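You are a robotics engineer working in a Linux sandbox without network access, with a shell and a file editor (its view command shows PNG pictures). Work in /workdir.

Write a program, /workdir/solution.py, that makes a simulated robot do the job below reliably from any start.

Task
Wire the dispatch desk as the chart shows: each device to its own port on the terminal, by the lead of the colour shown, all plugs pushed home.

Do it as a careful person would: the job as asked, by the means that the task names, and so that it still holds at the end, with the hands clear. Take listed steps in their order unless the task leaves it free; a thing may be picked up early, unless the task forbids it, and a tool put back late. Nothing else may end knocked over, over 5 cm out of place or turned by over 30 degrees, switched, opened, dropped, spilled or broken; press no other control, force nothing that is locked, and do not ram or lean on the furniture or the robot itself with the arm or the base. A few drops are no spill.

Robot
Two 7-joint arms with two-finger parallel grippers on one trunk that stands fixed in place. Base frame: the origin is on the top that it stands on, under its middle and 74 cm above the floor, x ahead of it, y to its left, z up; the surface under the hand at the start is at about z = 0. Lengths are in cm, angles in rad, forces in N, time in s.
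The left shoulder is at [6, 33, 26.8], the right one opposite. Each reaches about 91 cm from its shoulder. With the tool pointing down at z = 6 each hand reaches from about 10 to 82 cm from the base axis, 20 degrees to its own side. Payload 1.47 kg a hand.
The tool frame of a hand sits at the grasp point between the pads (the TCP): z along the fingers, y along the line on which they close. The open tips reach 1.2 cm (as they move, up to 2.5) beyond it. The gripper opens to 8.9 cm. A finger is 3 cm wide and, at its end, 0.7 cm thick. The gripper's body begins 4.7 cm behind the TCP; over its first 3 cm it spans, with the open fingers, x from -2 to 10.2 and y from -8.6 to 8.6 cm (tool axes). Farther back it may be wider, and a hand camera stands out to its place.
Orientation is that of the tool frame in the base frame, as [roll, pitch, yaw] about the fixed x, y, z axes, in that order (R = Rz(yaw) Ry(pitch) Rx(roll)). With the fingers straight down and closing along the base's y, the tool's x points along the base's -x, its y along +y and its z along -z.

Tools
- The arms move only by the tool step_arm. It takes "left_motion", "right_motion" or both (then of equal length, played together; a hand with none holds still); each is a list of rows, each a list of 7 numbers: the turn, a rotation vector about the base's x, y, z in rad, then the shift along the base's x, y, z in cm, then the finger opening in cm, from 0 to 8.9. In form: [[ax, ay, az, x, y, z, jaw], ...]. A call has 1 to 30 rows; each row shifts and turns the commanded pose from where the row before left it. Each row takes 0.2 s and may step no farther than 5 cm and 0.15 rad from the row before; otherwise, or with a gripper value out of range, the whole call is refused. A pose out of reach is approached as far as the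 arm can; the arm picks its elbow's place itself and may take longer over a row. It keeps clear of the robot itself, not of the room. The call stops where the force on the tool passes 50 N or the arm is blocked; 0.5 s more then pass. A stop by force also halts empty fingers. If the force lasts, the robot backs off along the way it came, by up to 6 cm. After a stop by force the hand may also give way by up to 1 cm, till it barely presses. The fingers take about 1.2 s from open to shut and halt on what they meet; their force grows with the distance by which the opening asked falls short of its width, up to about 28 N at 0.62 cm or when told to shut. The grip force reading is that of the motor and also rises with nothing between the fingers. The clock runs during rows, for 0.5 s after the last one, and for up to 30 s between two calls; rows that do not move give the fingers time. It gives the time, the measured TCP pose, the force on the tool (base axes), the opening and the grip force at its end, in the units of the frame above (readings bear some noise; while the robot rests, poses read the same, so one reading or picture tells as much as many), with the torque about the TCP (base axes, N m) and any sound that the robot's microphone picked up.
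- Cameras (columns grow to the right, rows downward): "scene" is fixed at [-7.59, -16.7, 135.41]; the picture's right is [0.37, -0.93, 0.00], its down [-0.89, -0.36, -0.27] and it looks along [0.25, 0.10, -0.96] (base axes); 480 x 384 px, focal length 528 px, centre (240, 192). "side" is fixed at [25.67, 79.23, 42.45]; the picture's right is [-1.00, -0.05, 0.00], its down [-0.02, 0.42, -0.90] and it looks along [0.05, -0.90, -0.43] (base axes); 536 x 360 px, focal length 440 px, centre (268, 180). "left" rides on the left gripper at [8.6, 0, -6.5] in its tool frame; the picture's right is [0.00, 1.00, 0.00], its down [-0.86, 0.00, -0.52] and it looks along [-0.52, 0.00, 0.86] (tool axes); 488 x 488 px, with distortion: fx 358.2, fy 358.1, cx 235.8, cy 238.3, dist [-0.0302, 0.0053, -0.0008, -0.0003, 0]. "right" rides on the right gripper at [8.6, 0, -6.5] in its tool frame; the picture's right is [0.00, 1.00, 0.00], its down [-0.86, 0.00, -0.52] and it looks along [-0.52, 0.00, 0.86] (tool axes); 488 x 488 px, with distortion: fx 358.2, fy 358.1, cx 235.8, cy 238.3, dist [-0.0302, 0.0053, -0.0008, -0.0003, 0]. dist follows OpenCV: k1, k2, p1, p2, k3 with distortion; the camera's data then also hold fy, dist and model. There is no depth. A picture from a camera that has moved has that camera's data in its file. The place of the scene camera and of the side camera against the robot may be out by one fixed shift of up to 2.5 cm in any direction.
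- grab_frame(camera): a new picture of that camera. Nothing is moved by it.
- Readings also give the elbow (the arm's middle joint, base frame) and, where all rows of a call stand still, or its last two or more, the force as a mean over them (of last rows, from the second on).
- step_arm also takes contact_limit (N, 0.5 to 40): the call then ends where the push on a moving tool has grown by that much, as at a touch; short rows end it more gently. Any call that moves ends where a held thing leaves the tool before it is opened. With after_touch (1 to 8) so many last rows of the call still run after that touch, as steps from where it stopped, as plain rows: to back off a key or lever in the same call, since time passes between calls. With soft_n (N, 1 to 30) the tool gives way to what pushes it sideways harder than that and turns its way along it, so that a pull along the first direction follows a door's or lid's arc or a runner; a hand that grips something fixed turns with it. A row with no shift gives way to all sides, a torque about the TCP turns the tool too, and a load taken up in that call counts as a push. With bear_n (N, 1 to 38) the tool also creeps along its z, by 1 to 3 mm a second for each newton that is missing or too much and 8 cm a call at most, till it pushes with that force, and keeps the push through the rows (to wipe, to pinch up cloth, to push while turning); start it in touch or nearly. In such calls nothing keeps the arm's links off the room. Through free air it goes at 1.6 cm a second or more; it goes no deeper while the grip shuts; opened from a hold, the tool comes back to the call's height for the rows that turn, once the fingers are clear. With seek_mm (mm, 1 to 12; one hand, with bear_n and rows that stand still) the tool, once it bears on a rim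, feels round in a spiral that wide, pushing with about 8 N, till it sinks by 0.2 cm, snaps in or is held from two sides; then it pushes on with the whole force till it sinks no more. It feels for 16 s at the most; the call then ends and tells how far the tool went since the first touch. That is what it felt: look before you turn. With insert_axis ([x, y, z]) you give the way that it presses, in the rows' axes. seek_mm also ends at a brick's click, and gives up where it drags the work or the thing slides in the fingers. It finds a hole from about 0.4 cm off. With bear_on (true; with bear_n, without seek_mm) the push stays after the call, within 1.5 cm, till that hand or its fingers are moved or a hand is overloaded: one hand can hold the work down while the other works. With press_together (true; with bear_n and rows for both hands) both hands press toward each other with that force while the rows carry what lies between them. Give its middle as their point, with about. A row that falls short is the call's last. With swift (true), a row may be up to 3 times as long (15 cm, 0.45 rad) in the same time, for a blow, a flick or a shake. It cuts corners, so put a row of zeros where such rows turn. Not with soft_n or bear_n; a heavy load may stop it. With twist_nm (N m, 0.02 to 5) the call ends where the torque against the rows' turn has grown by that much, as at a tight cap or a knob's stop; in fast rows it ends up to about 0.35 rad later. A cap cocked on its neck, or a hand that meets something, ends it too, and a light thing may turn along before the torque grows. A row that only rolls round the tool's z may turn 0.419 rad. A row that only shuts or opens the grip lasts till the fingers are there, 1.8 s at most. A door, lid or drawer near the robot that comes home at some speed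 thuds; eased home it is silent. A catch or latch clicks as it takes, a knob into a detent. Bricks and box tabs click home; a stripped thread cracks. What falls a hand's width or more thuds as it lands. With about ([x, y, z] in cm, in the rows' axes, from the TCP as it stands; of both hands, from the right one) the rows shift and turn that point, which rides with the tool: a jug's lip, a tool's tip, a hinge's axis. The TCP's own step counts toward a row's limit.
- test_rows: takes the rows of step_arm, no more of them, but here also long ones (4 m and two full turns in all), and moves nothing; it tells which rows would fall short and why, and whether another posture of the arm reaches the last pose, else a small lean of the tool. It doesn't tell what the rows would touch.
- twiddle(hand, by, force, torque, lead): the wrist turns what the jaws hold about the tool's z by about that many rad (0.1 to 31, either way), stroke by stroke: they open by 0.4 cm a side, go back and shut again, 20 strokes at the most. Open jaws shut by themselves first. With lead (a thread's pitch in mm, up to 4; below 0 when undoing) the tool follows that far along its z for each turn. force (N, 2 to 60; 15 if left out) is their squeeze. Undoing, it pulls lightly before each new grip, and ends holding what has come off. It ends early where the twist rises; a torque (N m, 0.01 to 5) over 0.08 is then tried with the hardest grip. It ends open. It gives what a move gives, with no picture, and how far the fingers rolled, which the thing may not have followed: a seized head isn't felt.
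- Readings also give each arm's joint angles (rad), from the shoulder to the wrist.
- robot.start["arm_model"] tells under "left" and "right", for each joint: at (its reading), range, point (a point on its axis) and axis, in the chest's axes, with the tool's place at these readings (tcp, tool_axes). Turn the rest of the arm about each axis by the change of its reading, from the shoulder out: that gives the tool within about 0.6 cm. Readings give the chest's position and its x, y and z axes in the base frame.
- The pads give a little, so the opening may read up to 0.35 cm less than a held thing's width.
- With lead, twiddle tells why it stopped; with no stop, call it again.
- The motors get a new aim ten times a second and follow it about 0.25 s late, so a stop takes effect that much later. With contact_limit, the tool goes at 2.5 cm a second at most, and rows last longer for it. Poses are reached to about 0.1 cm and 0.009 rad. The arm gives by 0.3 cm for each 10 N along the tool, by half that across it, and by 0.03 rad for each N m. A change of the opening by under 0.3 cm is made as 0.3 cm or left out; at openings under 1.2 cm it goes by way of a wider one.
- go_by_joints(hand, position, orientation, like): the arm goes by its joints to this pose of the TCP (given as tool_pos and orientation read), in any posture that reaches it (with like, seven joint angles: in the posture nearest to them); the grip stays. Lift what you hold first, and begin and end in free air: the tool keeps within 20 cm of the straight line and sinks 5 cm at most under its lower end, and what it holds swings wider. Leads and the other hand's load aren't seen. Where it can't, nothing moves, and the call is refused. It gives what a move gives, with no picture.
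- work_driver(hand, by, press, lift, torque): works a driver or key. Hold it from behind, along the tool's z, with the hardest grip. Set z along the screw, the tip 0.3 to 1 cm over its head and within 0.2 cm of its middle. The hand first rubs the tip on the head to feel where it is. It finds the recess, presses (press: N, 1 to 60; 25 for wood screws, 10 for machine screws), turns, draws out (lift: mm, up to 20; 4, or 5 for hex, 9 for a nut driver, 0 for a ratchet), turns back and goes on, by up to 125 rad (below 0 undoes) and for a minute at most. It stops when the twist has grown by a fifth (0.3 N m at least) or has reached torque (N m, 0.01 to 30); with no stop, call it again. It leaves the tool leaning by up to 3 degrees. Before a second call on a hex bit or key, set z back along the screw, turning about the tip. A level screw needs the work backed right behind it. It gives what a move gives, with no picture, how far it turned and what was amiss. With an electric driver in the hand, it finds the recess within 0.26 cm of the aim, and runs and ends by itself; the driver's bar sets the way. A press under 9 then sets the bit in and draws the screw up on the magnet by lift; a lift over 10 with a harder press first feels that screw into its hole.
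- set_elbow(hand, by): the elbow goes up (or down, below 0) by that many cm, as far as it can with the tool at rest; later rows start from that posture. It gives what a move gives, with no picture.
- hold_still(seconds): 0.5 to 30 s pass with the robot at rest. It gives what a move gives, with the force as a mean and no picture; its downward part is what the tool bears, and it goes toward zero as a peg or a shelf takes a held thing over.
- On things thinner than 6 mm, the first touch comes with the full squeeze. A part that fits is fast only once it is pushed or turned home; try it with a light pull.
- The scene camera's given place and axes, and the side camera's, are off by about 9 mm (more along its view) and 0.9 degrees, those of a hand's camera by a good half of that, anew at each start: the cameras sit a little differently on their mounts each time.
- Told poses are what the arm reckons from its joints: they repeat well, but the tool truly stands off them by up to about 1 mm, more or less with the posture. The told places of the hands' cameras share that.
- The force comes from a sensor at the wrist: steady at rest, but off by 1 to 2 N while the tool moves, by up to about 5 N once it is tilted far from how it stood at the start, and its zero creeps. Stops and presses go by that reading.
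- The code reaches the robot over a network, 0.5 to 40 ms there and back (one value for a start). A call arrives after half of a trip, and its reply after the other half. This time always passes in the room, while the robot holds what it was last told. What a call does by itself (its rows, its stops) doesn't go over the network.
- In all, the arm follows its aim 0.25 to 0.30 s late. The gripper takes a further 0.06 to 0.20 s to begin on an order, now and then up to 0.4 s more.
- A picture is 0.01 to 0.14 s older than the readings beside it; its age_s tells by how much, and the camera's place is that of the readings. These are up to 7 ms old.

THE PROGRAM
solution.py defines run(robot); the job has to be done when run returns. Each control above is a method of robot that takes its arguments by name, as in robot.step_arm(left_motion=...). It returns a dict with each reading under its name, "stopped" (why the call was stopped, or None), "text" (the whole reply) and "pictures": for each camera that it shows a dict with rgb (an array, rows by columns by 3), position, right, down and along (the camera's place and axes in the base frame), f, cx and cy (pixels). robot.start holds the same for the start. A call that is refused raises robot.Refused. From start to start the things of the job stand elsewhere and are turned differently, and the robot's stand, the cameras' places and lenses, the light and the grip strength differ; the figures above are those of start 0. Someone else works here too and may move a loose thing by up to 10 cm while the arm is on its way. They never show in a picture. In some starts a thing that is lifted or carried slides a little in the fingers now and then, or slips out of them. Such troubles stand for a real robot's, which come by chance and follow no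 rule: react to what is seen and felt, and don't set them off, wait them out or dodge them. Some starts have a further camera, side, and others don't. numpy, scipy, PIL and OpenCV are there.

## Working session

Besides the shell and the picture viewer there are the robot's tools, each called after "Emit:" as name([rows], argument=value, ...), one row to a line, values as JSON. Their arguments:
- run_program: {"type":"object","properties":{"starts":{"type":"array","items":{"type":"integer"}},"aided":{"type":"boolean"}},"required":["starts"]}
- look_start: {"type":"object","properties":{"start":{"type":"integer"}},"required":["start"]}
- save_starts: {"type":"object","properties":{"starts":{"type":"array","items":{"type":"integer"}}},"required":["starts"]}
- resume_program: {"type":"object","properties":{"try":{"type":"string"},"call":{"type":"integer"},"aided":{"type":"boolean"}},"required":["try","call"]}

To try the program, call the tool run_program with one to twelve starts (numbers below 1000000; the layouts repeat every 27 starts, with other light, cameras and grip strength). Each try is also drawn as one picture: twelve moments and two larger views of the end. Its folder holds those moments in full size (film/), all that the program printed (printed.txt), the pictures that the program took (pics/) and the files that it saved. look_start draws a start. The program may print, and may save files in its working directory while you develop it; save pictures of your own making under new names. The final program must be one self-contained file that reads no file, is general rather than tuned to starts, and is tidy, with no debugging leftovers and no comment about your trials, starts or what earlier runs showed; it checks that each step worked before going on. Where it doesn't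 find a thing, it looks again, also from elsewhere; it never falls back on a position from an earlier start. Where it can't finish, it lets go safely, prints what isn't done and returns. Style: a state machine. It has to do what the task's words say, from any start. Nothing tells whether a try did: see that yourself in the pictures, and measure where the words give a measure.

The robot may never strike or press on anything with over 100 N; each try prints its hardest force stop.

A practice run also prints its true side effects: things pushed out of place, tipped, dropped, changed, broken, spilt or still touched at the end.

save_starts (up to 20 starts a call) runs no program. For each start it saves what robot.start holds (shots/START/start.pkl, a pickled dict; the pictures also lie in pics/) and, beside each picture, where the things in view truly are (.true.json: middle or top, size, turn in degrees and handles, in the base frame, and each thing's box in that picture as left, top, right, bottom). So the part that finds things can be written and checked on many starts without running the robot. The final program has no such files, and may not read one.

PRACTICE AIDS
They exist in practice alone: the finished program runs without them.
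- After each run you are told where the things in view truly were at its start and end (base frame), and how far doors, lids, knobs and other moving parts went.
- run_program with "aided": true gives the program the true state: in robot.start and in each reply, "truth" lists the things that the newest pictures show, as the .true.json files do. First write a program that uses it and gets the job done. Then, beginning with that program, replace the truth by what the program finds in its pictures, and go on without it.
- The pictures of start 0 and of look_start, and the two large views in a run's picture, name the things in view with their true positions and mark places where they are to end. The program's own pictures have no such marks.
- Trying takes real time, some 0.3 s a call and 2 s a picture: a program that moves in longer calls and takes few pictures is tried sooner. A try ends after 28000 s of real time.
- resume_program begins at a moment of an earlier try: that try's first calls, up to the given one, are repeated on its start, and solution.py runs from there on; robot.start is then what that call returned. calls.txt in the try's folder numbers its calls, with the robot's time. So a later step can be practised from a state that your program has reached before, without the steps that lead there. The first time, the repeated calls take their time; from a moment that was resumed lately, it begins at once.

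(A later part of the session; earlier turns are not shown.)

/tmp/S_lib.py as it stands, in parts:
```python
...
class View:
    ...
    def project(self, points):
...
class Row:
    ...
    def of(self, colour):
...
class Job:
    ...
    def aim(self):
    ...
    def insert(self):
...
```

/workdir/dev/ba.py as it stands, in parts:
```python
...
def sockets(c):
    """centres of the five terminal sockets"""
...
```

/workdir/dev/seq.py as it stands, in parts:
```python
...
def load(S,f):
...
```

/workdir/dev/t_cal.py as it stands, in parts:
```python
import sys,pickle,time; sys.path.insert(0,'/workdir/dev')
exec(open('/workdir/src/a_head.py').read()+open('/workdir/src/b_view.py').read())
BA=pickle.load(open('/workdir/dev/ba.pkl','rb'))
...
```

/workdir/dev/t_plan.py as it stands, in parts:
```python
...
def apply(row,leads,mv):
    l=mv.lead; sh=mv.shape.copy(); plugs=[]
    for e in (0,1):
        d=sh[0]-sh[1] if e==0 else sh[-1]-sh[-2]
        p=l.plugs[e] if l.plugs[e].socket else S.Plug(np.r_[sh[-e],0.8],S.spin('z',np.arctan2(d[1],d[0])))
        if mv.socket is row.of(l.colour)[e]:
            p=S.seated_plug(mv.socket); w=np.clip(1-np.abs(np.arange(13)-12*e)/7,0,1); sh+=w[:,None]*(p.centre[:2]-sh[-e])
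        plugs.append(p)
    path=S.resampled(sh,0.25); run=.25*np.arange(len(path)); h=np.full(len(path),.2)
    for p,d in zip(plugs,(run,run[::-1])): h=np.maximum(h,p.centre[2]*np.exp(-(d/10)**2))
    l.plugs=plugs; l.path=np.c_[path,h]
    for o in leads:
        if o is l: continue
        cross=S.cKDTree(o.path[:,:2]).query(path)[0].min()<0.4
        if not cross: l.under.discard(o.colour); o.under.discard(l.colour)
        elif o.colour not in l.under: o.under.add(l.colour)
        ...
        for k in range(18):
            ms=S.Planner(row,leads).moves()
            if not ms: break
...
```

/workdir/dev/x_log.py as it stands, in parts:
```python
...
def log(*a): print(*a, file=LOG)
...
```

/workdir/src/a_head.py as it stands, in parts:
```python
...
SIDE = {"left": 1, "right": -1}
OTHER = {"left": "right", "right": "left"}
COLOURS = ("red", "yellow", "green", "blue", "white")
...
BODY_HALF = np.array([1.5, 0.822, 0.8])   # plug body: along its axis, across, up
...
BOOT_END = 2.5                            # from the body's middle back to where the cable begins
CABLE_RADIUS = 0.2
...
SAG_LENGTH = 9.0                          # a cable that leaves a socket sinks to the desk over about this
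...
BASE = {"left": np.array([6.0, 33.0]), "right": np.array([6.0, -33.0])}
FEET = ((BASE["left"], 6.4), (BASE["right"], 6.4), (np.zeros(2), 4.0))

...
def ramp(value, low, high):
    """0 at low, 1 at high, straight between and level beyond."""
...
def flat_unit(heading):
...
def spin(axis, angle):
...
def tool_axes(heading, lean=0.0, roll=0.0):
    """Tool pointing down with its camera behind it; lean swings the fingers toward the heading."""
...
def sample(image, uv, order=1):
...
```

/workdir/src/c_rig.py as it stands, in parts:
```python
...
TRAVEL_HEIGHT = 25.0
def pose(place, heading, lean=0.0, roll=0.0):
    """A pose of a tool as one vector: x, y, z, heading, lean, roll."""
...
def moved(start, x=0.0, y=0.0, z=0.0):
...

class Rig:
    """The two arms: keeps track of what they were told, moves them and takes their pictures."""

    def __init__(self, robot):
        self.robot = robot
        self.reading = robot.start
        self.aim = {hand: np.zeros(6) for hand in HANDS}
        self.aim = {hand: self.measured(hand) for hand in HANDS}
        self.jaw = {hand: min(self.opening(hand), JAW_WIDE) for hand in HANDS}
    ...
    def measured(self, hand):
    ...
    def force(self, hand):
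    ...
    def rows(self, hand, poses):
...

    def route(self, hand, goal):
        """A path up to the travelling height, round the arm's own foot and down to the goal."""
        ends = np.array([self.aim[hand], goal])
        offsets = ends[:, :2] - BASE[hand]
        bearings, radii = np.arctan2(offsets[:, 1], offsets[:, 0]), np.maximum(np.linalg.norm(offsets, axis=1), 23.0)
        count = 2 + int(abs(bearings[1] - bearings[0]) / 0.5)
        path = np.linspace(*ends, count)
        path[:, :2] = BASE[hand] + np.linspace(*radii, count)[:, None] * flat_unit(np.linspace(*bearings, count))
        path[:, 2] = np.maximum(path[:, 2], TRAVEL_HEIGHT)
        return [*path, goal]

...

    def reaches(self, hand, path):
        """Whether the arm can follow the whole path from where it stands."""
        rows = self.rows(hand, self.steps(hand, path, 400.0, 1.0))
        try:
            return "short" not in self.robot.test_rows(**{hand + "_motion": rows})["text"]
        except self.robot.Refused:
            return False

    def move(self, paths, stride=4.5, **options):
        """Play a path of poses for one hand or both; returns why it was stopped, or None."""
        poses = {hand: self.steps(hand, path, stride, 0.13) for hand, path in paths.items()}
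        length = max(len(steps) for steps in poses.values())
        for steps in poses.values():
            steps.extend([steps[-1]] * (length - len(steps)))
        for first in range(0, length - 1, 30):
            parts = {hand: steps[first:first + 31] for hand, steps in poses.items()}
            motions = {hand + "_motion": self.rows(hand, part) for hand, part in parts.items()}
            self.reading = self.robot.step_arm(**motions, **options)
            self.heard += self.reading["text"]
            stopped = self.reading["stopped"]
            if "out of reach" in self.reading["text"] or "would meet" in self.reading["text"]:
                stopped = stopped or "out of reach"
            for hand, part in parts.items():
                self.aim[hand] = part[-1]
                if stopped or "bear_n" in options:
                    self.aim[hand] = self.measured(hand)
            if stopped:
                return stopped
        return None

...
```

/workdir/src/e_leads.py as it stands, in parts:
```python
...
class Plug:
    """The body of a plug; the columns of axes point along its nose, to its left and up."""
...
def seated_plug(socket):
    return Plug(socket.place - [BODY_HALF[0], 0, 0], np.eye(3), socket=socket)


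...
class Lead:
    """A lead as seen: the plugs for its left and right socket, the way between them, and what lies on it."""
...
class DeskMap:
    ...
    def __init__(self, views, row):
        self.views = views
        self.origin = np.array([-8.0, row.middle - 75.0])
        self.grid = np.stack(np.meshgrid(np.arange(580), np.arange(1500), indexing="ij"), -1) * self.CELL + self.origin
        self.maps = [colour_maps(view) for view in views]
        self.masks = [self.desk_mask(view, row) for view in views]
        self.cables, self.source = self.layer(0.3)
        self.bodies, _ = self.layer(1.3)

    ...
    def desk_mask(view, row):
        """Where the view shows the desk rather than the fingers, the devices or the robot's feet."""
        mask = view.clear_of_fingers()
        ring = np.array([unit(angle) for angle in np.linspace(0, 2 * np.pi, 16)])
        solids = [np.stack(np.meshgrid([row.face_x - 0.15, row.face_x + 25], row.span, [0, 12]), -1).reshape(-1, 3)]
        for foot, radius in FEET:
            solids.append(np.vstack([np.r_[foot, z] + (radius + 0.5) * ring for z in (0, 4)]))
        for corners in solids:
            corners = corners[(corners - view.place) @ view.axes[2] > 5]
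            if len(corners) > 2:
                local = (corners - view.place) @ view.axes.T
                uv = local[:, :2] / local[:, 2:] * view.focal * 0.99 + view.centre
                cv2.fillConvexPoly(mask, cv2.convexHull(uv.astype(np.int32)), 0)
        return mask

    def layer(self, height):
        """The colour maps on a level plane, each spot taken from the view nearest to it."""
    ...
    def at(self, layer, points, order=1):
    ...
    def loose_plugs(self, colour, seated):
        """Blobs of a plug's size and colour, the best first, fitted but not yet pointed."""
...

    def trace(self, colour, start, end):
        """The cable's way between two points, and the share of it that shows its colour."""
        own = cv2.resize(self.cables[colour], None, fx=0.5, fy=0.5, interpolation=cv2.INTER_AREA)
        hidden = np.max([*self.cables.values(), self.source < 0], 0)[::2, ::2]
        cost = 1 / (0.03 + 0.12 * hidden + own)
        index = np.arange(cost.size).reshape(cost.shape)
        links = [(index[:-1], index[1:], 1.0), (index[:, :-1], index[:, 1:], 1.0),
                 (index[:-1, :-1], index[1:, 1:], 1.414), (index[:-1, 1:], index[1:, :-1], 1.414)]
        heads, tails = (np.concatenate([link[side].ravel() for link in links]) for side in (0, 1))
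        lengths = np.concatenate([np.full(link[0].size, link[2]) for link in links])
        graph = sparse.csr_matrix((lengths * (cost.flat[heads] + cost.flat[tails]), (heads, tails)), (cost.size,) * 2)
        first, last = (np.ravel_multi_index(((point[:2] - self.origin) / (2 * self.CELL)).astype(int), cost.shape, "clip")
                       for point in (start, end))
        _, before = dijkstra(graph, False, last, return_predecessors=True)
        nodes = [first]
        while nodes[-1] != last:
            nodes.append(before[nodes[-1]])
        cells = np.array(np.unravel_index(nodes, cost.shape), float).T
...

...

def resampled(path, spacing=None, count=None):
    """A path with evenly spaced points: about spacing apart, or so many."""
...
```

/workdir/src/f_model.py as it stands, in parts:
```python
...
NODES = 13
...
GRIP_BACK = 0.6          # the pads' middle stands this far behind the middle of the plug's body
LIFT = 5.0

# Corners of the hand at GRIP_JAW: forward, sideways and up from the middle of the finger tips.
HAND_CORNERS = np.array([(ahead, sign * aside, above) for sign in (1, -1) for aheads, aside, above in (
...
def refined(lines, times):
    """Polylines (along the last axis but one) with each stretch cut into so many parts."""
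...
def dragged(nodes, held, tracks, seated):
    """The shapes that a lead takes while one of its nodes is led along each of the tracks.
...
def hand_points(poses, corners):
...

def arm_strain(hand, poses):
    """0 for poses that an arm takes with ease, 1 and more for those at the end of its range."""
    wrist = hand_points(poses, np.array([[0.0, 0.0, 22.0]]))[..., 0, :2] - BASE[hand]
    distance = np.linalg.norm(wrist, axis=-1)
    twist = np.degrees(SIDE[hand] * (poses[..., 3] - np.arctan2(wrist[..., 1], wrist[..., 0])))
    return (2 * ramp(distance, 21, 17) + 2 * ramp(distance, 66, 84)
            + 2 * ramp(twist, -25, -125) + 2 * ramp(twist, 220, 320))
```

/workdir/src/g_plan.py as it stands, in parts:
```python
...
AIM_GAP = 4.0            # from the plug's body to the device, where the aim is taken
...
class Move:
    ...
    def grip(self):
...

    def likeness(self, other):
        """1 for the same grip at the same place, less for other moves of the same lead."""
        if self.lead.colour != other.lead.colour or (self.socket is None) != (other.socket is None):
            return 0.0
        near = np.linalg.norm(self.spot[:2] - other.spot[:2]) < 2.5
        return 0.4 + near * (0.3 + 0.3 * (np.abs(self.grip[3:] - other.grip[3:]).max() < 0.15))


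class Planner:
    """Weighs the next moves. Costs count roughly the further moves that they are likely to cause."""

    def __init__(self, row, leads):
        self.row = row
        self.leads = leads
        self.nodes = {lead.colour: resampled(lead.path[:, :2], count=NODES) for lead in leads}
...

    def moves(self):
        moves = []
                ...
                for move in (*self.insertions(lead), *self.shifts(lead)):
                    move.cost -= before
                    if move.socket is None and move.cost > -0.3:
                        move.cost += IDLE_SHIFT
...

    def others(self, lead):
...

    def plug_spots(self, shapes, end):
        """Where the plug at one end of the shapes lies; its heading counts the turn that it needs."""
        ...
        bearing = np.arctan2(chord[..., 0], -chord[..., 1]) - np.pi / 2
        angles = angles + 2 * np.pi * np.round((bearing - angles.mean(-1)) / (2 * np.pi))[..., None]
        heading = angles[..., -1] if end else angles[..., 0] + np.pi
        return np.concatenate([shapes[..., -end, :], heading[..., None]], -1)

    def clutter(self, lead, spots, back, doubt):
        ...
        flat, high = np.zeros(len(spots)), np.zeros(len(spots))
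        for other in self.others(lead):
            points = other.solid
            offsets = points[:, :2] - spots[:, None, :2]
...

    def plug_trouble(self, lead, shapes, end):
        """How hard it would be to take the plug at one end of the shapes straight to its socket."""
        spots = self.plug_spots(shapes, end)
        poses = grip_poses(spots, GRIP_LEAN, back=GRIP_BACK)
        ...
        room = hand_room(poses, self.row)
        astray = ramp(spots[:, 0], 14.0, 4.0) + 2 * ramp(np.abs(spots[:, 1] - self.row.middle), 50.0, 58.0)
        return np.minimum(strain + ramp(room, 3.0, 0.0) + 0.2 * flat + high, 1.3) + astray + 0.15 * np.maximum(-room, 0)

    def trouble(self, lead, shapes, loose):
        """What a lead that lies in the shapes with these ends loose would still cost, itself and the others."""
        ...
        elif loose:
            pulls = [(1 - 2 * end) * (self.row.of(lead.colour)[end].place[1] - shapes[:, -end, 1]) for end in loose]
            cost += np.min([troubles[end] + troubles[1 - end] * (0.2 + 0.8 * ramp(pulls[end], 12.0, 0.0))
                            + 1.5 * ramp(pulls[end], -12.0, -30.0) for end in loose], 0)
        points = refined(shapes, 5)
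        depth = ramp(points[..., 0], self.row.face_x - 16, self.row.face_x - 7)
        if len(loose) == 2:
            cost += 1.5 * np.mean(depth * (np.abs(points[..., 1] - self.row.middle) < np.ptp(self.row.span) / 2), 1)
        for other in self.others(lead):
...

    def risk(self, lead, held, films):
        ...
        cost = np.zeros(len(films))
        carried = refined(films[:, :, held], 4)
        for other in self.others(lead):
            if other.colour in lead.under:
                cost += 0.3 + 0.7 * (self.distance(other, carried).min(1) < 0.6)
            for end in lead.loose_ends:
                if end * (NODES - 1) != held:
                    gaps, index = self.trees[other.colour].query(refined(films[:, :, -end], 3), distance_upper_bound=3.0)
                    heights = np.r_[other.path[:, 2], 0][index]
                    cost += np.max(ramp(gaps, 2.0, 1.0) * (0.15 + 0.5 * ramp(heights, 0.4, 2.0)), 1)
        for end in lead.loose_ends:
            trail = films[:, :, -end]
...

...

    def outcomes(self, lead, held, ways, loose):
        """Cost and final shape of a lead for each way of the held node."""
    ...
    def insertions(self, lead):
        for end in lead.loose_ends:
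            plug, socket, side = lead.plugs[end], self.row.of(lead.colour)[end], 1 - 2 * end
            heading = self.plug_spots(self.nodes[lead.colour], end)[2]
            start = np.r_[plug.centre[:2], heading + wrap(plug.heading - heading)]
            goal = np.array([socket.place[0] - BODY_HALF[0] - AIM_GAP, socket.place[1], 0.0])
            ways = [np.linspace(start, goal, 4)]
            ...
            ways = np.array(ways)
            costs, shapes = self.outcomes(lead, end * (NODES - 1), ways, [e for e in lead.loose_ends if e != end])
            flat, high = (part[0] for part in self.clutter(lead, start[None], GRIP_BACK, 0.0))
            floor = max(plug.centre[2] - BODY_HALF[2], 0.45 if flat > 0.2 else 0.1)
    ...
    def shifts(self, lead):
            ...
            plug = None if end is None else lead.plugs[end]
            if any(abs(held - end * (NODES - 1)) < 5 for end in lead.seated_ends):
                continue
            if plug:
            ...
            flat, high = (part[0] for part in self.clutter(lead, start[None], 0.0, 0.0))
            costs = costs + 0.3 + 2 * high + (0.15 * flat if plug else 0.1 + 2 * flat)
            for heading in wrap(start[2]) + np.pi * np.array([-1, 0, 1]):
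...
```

```bash
cd /workdir; python3 - <<'EOF'
def sub(path, *pairs):
    s=open(path).read()
    for a,b in pairs:
        if isinstance(a,tuple):
            i=s.index(a[0]); j=s.index(a[1],i) if a[1] else len(s); s=s[:i]+b+s[j:]
        else:
            assert a in s,(path,a); s=s.replace(a,b)
    open(path,'w').write(s)
import inspect; open('dev/ed.py','w').write('''def sub(path, *pairs):
    path='/workdir/'+path; s=open(path).read()
    for a,b in pairs:
        if isinstance(a,tuple):
            i=s.index(a[0]); j=s.index(a[1],i) if a[1] else len(s); s=s[:i]+b+s[j:]
        else:
            assert a in s,(path,a); s=s.replace(a,b)
    open(path,'w').write(s)
''')
sub('src/c_rig.py',
(("    def route(","    def reaches("),'''    def arc(self, hand, goal):
        """A path to the goal that keeps its distance from the arm's own foot."""
        ends = np.array([self.aim[hand], goal])
        offsets = ends[:, :2] - BASE[hand]
        bearings, radii = np.arctan2(offsets[:, 1], offsets[:, 0]), np.linalg.norm(offsets, axis=1)
        path = np.linspace(*ends, 8)
        path[:, :2] = BASE[hand] + np.linspace(*radii, 8)[:, None] * flat_unit(np.linspace(*bearings, 8))
        return path[1:]

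    def travel(self, hand, goal):
        """Rise, then go to the goal at travelling height or more, with the elbow up. False if it fails."""
        if self.aim[hand][2] < TRAVEL_HEIGHT - 1:
            self.move({hand: [raised(self.aim[hand])]})
        goal = raised(goal)
        bearing = np.arctan2(*(goal[:2] - BASE[hand])[::-1])
        twist = np.clip(SIDE[hand] * (goal[3] - bearing) - np.pi, -2.9, 2.9)
        try:
            self.reading = self.robot.go_by_joints(
                hand=hand, position=goal[:3].tolist(), like=[-SIDE[hand] * bearing, -0.2, 0.0, 2.3, 0.0, 1.0, twist],
                orientation=Rotation.from_matrix(tool_axes(*goal[3:])).as_euler("xyz").tolist())
        except self.robot.Refused:
            path = self.arc(hand, goal)
            return self.reaches(hand, path) and not self.move({hand: path})
        self.heard += self.reading["text"]
        self.aim[hand] = goal
        self.settle(hand, self.reading["stopped"])
        return not self.reading["stopped"]

    def park(self, hand):
        goal = pose([22.0, SIDE[hand] * 52.0, 38.0], SIDE[hand] * np.radians(70))
        if np.abs(goal - self.aim[hand]).max() > 0.5:
            self.travel(hand, goal)

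    def settle(self, hand, stopped):
        """Take the measured pose for the aim where the two have parted."""
        gap = np.abs(self.measured(hand) - self.aim[hand])
        if stopped or (np.linalg.norm(self.force(hand)) < 5 and (gap[:3].max() > 0.22 or gap[3:].max() > 0.02)):
            self.aim[hand] = self.measured(hand)

'''),
("        rows = self.rows(hand, self.steps(hand, path, 400.0, 1.0))\n",
 "        poses = next(poses for stride in (5, 8, 12, 20, 400)\n                     if len(poses := self.steps(hand, path, stride, stride / 20)) <= 31)\n        rows = self.rows(hand, poses)\n"),
('''                if stopped or "bear_n" in options:
                    self.aim[hand] = self.measured(hand)
''','''                self.settle(hand, stopped or "bear_n" in options)
'''),
("class Rig:",'''def raised(start):
    return moved(start, z=max(0.0, TRAVEL_HEIGHT - start[2]))


class Rig:'''))
sub('src/f_model.py',
(("def arm_strain",None),'''def arm_strain(hand, poses):
    """0 for poses that an arm takes with ease, 1 and more for those at the end of its range."""
    wrist = hand_points(poses, np.array([[0.0, 0.0, WRIST_HEIGHT]]))[..., 0, :2]
    reach = np.linalg.norm(wrist - BASE[hand], axis=-1)
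    spare = np.linalg.norm(wrist - BASE[OTHER[hand]], axis=-1)
    twist = np.degrees(SIDE[hand] * (poses[..., 3] - np.arctan2(*np.moveaxis(wrist - BASE[hand], -1, 0)[::-1])))
    return (2 * ramp(reach, 20.5, 17.0) + 2 * ramp(reach, 66, 80) + 2 * ramp(spare, 22, 13)
            + 0.3 * ramp(twist, 0, -45) + 2 * ramp(twist, -45, -70) + 2 * ramp(twist, 260, 350))
'''),
("LIFT = 5.0\n","LIFT = 5.0\nWRIST_HEIGHT = 27.0      # above the finger tips\n"))
sub('src/a_head.py',("(np.zeros(2), 4.0))","(np.zeros(2), 5.0))"))
sub('src/e_leads.py',
("        self.cables, self.source = self.layer(0.3)\n","        self.cables, self.source = self.layer(CABLE_RADIUS)\n"),
("""np.vstack([np.r_[foot, z] + (radius + 0.5) * ring for z in (0, 4)]))""","""np.vstack([np.r_[foot, z] + (radius + 0.4) * ring for z in range(0, 33, 4)]))"""),
("corners[(corners - view.place) @ view.axes[2] > 5]","corners[(corners - view.place) @ view.axes[2] > 3]"),
(("    def trace(","def resampled("),'''    def heights(self, points, seated):
        """How high a cable runs at the points, given its seated plugs."""
        heights = np.full(points.shape[:-1], CABLE_RADIUS)
        for plug in seated:
            distance = np.linalg.norm(points - plug.centre[:2] + [BOOT_END, 0], axis=-1)
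            heights = np.maximum(heights, plug.centre[2] * np.exp(-(distance / SAG_LENGTH) ** 2))
        return heights

    def shown(self, colour, points):
        """How much points in space look like a colour, each in the view that is nearest to it."""
        sources, values = self.at(self.source, points, 0), np.zeros(len(points))
        for index, view in enumerate(self.views):
            values[sources == index] = sample(self.maps[index][colour], view.project(points[sources == index]))
        return values

    def trace(self, colour, seated, start, end=None):
        """The cable's way from start to end or as far as it shows, and the share of it that shows."""
        own = cv2.resize(self.cables[colour], None, fx=0.5, fy=0.5, interpolation=cv2.INTER_AREA)
        grid = self.grid[::2, ::2] + self.CELL / 2
        heights = self.heights(grid, seated)
        aloft = heights > CABLE_RADIUS
        own[aloft] = self.shown(colour, np.c_[grid[aloft], heights[aloft]])
        hidden = np.max([*self.cables.values(), self.source < 0], 0)[::2, ::2]
        cost = 1 / (0.03 + 0.12 * hidden + own)
        index = np.arange(cost.size).reshape(cost.shape)
        links = [(index[:-1], index[1:], 1.0), (index[:, :-1], index[:, 1:], 1.0),
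                 (index[:-1, :-1], index[1:, 1:], 1.414), (index[:-1, 1:], index[1:, :-1], 1.414)]
        heads, tails = (np.concatenate([link[side].ravel() for link in links]) for side in (0, 1))
        lengths = np.concatenate([np.full(link[0].size, link[2]) for link in links])
        graph = sparse.csr_matrix((lengths * (cost.flat[heads] + cost.flat[tails]), (heads, tails)), (cost.size,) * 2)

        def cell(point):
            return np.ravel_multi_index(((point[:2] - self.origin) / (2 * self.CELL)).astype(int), cost.shape, "clip")

        first = cell(start)
        costs, before = dijkstra(graph, False, first, return_predecessors=True)
        before[first] = first
        steps, ancestor = (index.ravel() != first) * 1, before
        for _ in range(10):
            steps, ancestor = steps + steps[ancestor], ancestor[ancestor]
        nodes = [np.argmax(steps * (own.ravel() > 0.5) * (costs < 6 * steps)) if end is None else cell(end)]
        while nodes[-1] != first:
            nodes.append(before[nodes[-1]])
        path = ndimage.gaussian_filter1d(grid.reshape(-1, 2)[nodes[::-1]], 2.5, axis=0, mode="nearest")
        return resampled(path, 0.2), np.mean(own.flat[nodes] > 0.3)

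    def find_lead(self, colour, sockets):
        """The lead that belongs in the two sockets, or None. A plug that is hidden is guessed, with quality 0."""
        seated = [seated_plug(socket) for socket in sockets if socket.filled]
        plugs = seated + (self.loose_plugs(colour, seated) if len(seated) < 2 else [])
        ends = [plug.centre - BOOT_END * plug.axes[:, 0] * (plug.socket is not None) for plug in plugs]
        for other in [*range(1, len(plugs)), None] if plugs else []:
            path, shown = self.trace(colour, seated, ends[0], None if other is None else ends[other])
            if shown > 0.6 and len(path) > 80:
                break
        else:
            return None
        if other is None:
            heading = np.arctan2(*(path[-1] - path[-12])[::-1])
            plugs = [plugs[0], Plug(np.r_[path[-1], BODY_HALF[2]], spin("z", heading))]
        else:
            plugs = [plugs[0], plugs[other]]
        path = np.c_[path, self.heights(path, seated)]
        if plugs[0].socket is sockets[1] or (not seated and plugs[0].centre[1] < plugs[1].centre[1]):
            plugs, path = plugs[::-1], path[::-1]
        under = {other for other in COLOURS if other != colour and np.any(
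            (self.shown(colour, path) < 0.3) & (self.shown(other, path) > 0.6))}
        for plug, way in zip(plugs, (path, path[::-1])):
            if not plug.socket:
                way[:, 2] = np.maximum(way[:, 2], plug.centre[2] * np.exp(-(0.2 * np.arange(len(way)) / 7) ** 2))
                if (way[18] - plug.centre)[:2] @ plug.axes[:2, 0] > 0:
                    plug.axes = plug.axes * [-1, -1, 1]
        first, last = (10 if plug.socket else 20 for plug in plugs)
        boots = [plug.centre - BOOT_END * plug.axes[:, 0] for plug in plugs]
        path = np.vstack([plugs[0].centre, boots[0], path[first:-last], boots[1], plugs[1].centre])
        return Lead(colour, plugs, resampled(path, 0.25), under)


'''),
("np.eye(3), socket=socket)","np.eye(3), 1.0, socket)"))
sub('src/g_plan.py',
(("    def likeness(","class Planner"),'''    def likeness(self, other):
        """1 for the same grip at the same place, less for similar moves of the same lead."""
        if self.lead.colour != other.lead.colour or (self.socket is None) != (other.socket is None):
            return 0.0
        if np.linalg.norm(self.spot[:2] - other.spot[:2]) > 2.5:
            return 0.0 if self.socket else 0.25
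        return 1.0 if self.hand == other.hand and np.abs(self.grip[3:] - other.grip[3:]).max() < 0.15 else 0.4


'''),
("    def __init__(self, row, leads):\n        self.row = row\n","    def __init__(self, row, leads, setbacks):\n        self.row = row\n        self.setbacks = setbacks\n"),
('''                    move.cost -= before
''','''                    move.cost += 2 * sum(weight * move.likeness(other) for other, weight in self.setbacks) - before
'''),
("move.cost > -0.3:","move.cost > -0.15:"),
('''        angles = angles + 2 * np.pi * np.round((bearing - angles.mean(-1)) / (2 * np.pi))[..., None]
''','''        excess = angles.mean(-1) - bearing
        for seated in lead.seated_ends:
            excess = angles[..., -1] if seated else angles[..., 0] + np.pi
        angles = angles - 2 * np.pi * np.round(excess / (2 * np.pi))[..., None]
'''),
("    def plug_spots(self, shapes, end):","    def plug_spots(self, lead, shapes, end):"),
("self.plug_spots(shapes, end)","self.plug_spots(lead, shapes, end)"),
("self.plug_spots(self.nodes[lead.colour], end)","self.plug_spots(lead, self.nodes[lead.colour], end)"),
(("        astray = ramp(","    def trouble("),'''        astray = 2 * ramp(spots[:, 0], 14.0, 2.0) + 2 * ramp(np.abs(spots[:, 1] - self.row.middle), 52.0, 58.0)
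        marks = [(move.spot, weight) for move, weight in self.setbacks if move.socket and move.lead.colour == lead.colour]
        marks += [(plug.centre, 2.0) for plug in lead.plugs if not plug.quality]
        tried = sum(weight * ramp(np.linalg.norm(spots[:, :2] - mark[:2], axis=1), 8.0, 2.0) for mark, weight in marks)
        parts = np.array([np.minimum(1.5 * strain, 1.5), 1.5 * ramp(room, 2.5, -0.5), 0.2 * flat + 1.2 * high])
        return 0.7 * parts.max(0) + 0.3 * parts.sum(0) + astray + tried + 0.2 * np.maximum(-room, 0)

    def pull(self, lead, shapes, end):
        """How far a plug has to go toward its own side; below 0 it would be pushed against its cable."""
        return (1 - 2 * end) * (self.row.of(lead.colour)[end].place[1] - shapes[..., -end, 1])

'''),
("pulls = [(1 - 2 * end) * (self.row.of(lead.colour)[end].place[1] - shapes[:, -end, 1]) for end in loose]","pulls = [self.pull(lead, shapes, end) for end in loose]"),
("+ 1.5 * ramp(pulls[end], -12.0, -30.0) for","+ 2.5 * ramp(pulls[end], -8.0, -24.0) for"),
(("        if len(loose) == 2:\n            cost += 1.5","        for other in self.others(lead):\n            crossings"),
 "        cost += ramp(points[:, 8:-8, 0].max(1), self.row.face_x - 5, self.row.face_x)\n"),
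("    def outcomes(self, lead, held, ways, loose):","    def outcomes(self, lead, held, ways, loose):"),
('''            plug, socket, side = lead.plugs[end], self.row.of(lead.colour)[end], 1 - 2 * end
''','''            plug, socket, side = lead.plugs[end], self.row.of(lead.colour)[end], 1 - 2 * end
            if not plug.quality:
                continue
'''),
('''            costs, shapes = self.outcomes(lead, end * (NODES - 1), ways, [e for e in lead.loose_ends if e != end])
''','''            home = np.concatenate([ways, ways[:, -1:] + [AIM_GAP, 0, 0]], 1)
            costs, shapes = self.outcomes(lead, end * (NODES - 1), home, [e for e in lead.loose_ends if e != end])
            if not lead.seated_ends:
                nodes = self.nodes[lead.colour]
                costs += 4 * ramp(self.pull(lead, nodes, end), -8.0, -24.0)
                costs -= 0.6 * ramp(nodes[:, 0].mean(), self.row.face_x - 16, self.row.face_x - 6)
'''),
("            if any(abs(held - end * (NODES - 1)) < 5 for end in lead.seated_ends):\n","            if any(abs(held - end * (NODES - 1)) < 5 for end in lead.seated_ends) or (plug and not plug.quality):\n"),
("costs = costs + 0.3 + 2 * high","costs = costs + 0.5 + 2 * high"),
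("        for end in lead.loose_ends:\n            trail = films[:, :, -end]\n","        for end in tails:\n            trail = films[:, :, -end]\n"),
('''            for end in lead.loose_ends:
                if end * (NODES - 1) != held:
                    gaps, index = self.trees[other.colour].query(refined(films[:, :, -end], 3), distance_upper_bound=3.0)
                    heights = np.r_[other.path[:, 2], 0][index]
                    cost += np.max(ramp(gaps, 2.0, 1.0) * (0.15 + 0.5 * ramp(heights, 0.4, 2.0)), 1)
''','''            for end in tails:
                gaps, index = self.trees[other.colour].query(refined(films[:, :, -end], 3), distance_upper_bound=3.0)
                heights = np.r_[other.path[:, 2], 0][index]
                cost += np.max(ramp(gaps, 2.0, 1.0) * (0.08 + 0.4 * ramp(heights, 0.4, 2.0)), 1)
'''),
("        carried = refined(films[:, :, held], 4)\n","        carried = refined(films[:, :, held], 4)\n        tails = [end for end in lead.loose_ends if end * (NODES - 1) != held]\n"),
("cost += 0.3 + 0.7 * (self.distance","cost += 0.2 + 0.5 * (self.distance"),
)
sub('dev/t_plan.py',("S.Planner(row,leads).moves()","S.Planner(row,leads,[]).moves()"),
("S.Plug(np.r_[sh[-e],0.8],S.spin('z',np.arctan2(d[1],d[0])))","S.Plug(np.r_[sh[-e],0.8],S.spin('z',np.arctan2(d[1],d[0])),1.0)"))
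EOF
cat > dev/t_rod.py <<'EOF'
import sys; sys.path.insert(0,'dev')
from seq import *
S=lib(); cases=[]
for run in sys.argv[1:]:
    L=open(run+'/log.txt').read().split('MOVE ')[1:]
    for k in range(1,min(len(L),16)):
        if not os.path.exists(f'{run}/m{k+1:02d}.pkl'): continue
        d,row,leads=load(S,f'{run}/m{k:02d}.pkl'); d2,row2,leads2=load(S,f'{run}/m{k+1:02d}.pkl')
        a=[l for l in leads if l.colour==d['colour']][0]; b=[l for l in leads2 if l.colour==d['colour']]
        if not b or b[0].done or '== carry' not in L[k-1] or abs(a.length-b[0].length)>2: continue
        if d['tag'][1]=='I' and len(b[0].seated_ends)==len(a.seated_ends): continue
        n=S.resampled(a.path[:,:2],count=13); way=d['way']; held=int(np.linalg.norm(n-way[0,:2],axis=1).argmin())
        if d['tag'][1]=='I': way=np.vstack([way,way[-1]+[S.AIM_GAP,0,0]])
        cases.append((n,held,S.refined(way[None]-[0,0,way[0,2]],10),[e*12 for e in a.seated_ends],S.resampled(b[0].path[:,:2],count=13),d['tag']))
print(len(cases))
for B in (60,120,250,500,1000):
    out=[]
    for P in (3,6,10,16):
        S.STIFFNESS=B; S.PLUG_DRAG=P
        e=[np.linalg.norm(S.dragged(n,h,t,s)[0,-1]-o,axis=1) for n,h,t,s,o,_ in cases]
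        out.append('%.2f/%.2f'%(np.mean(e),np.mean([max(x[0],x[-1]) for x in e])))
    print(B,out)
EOF
python3 dev/t_rod.py runs/011_start*
```

```text
37
60 ['3.15/3.22', '3.18/3.22', '3.21/3.26', '3.26/3.32']
120 ['2.87/3.09', '2.91/3.09', '2.95/3.13', '3.01/3.20']
250 ['2.45/3.02', '2.50/2.90', '2.57/2.92', '2.66/2.99']
500 ['2.06/2.84', '2.06/2.66', '2.10/2.57', '2.18/2.59']
1000 ['1.90/2.89', '1.82/2.63', '1.80/2.55', '1.83/2.42']
```

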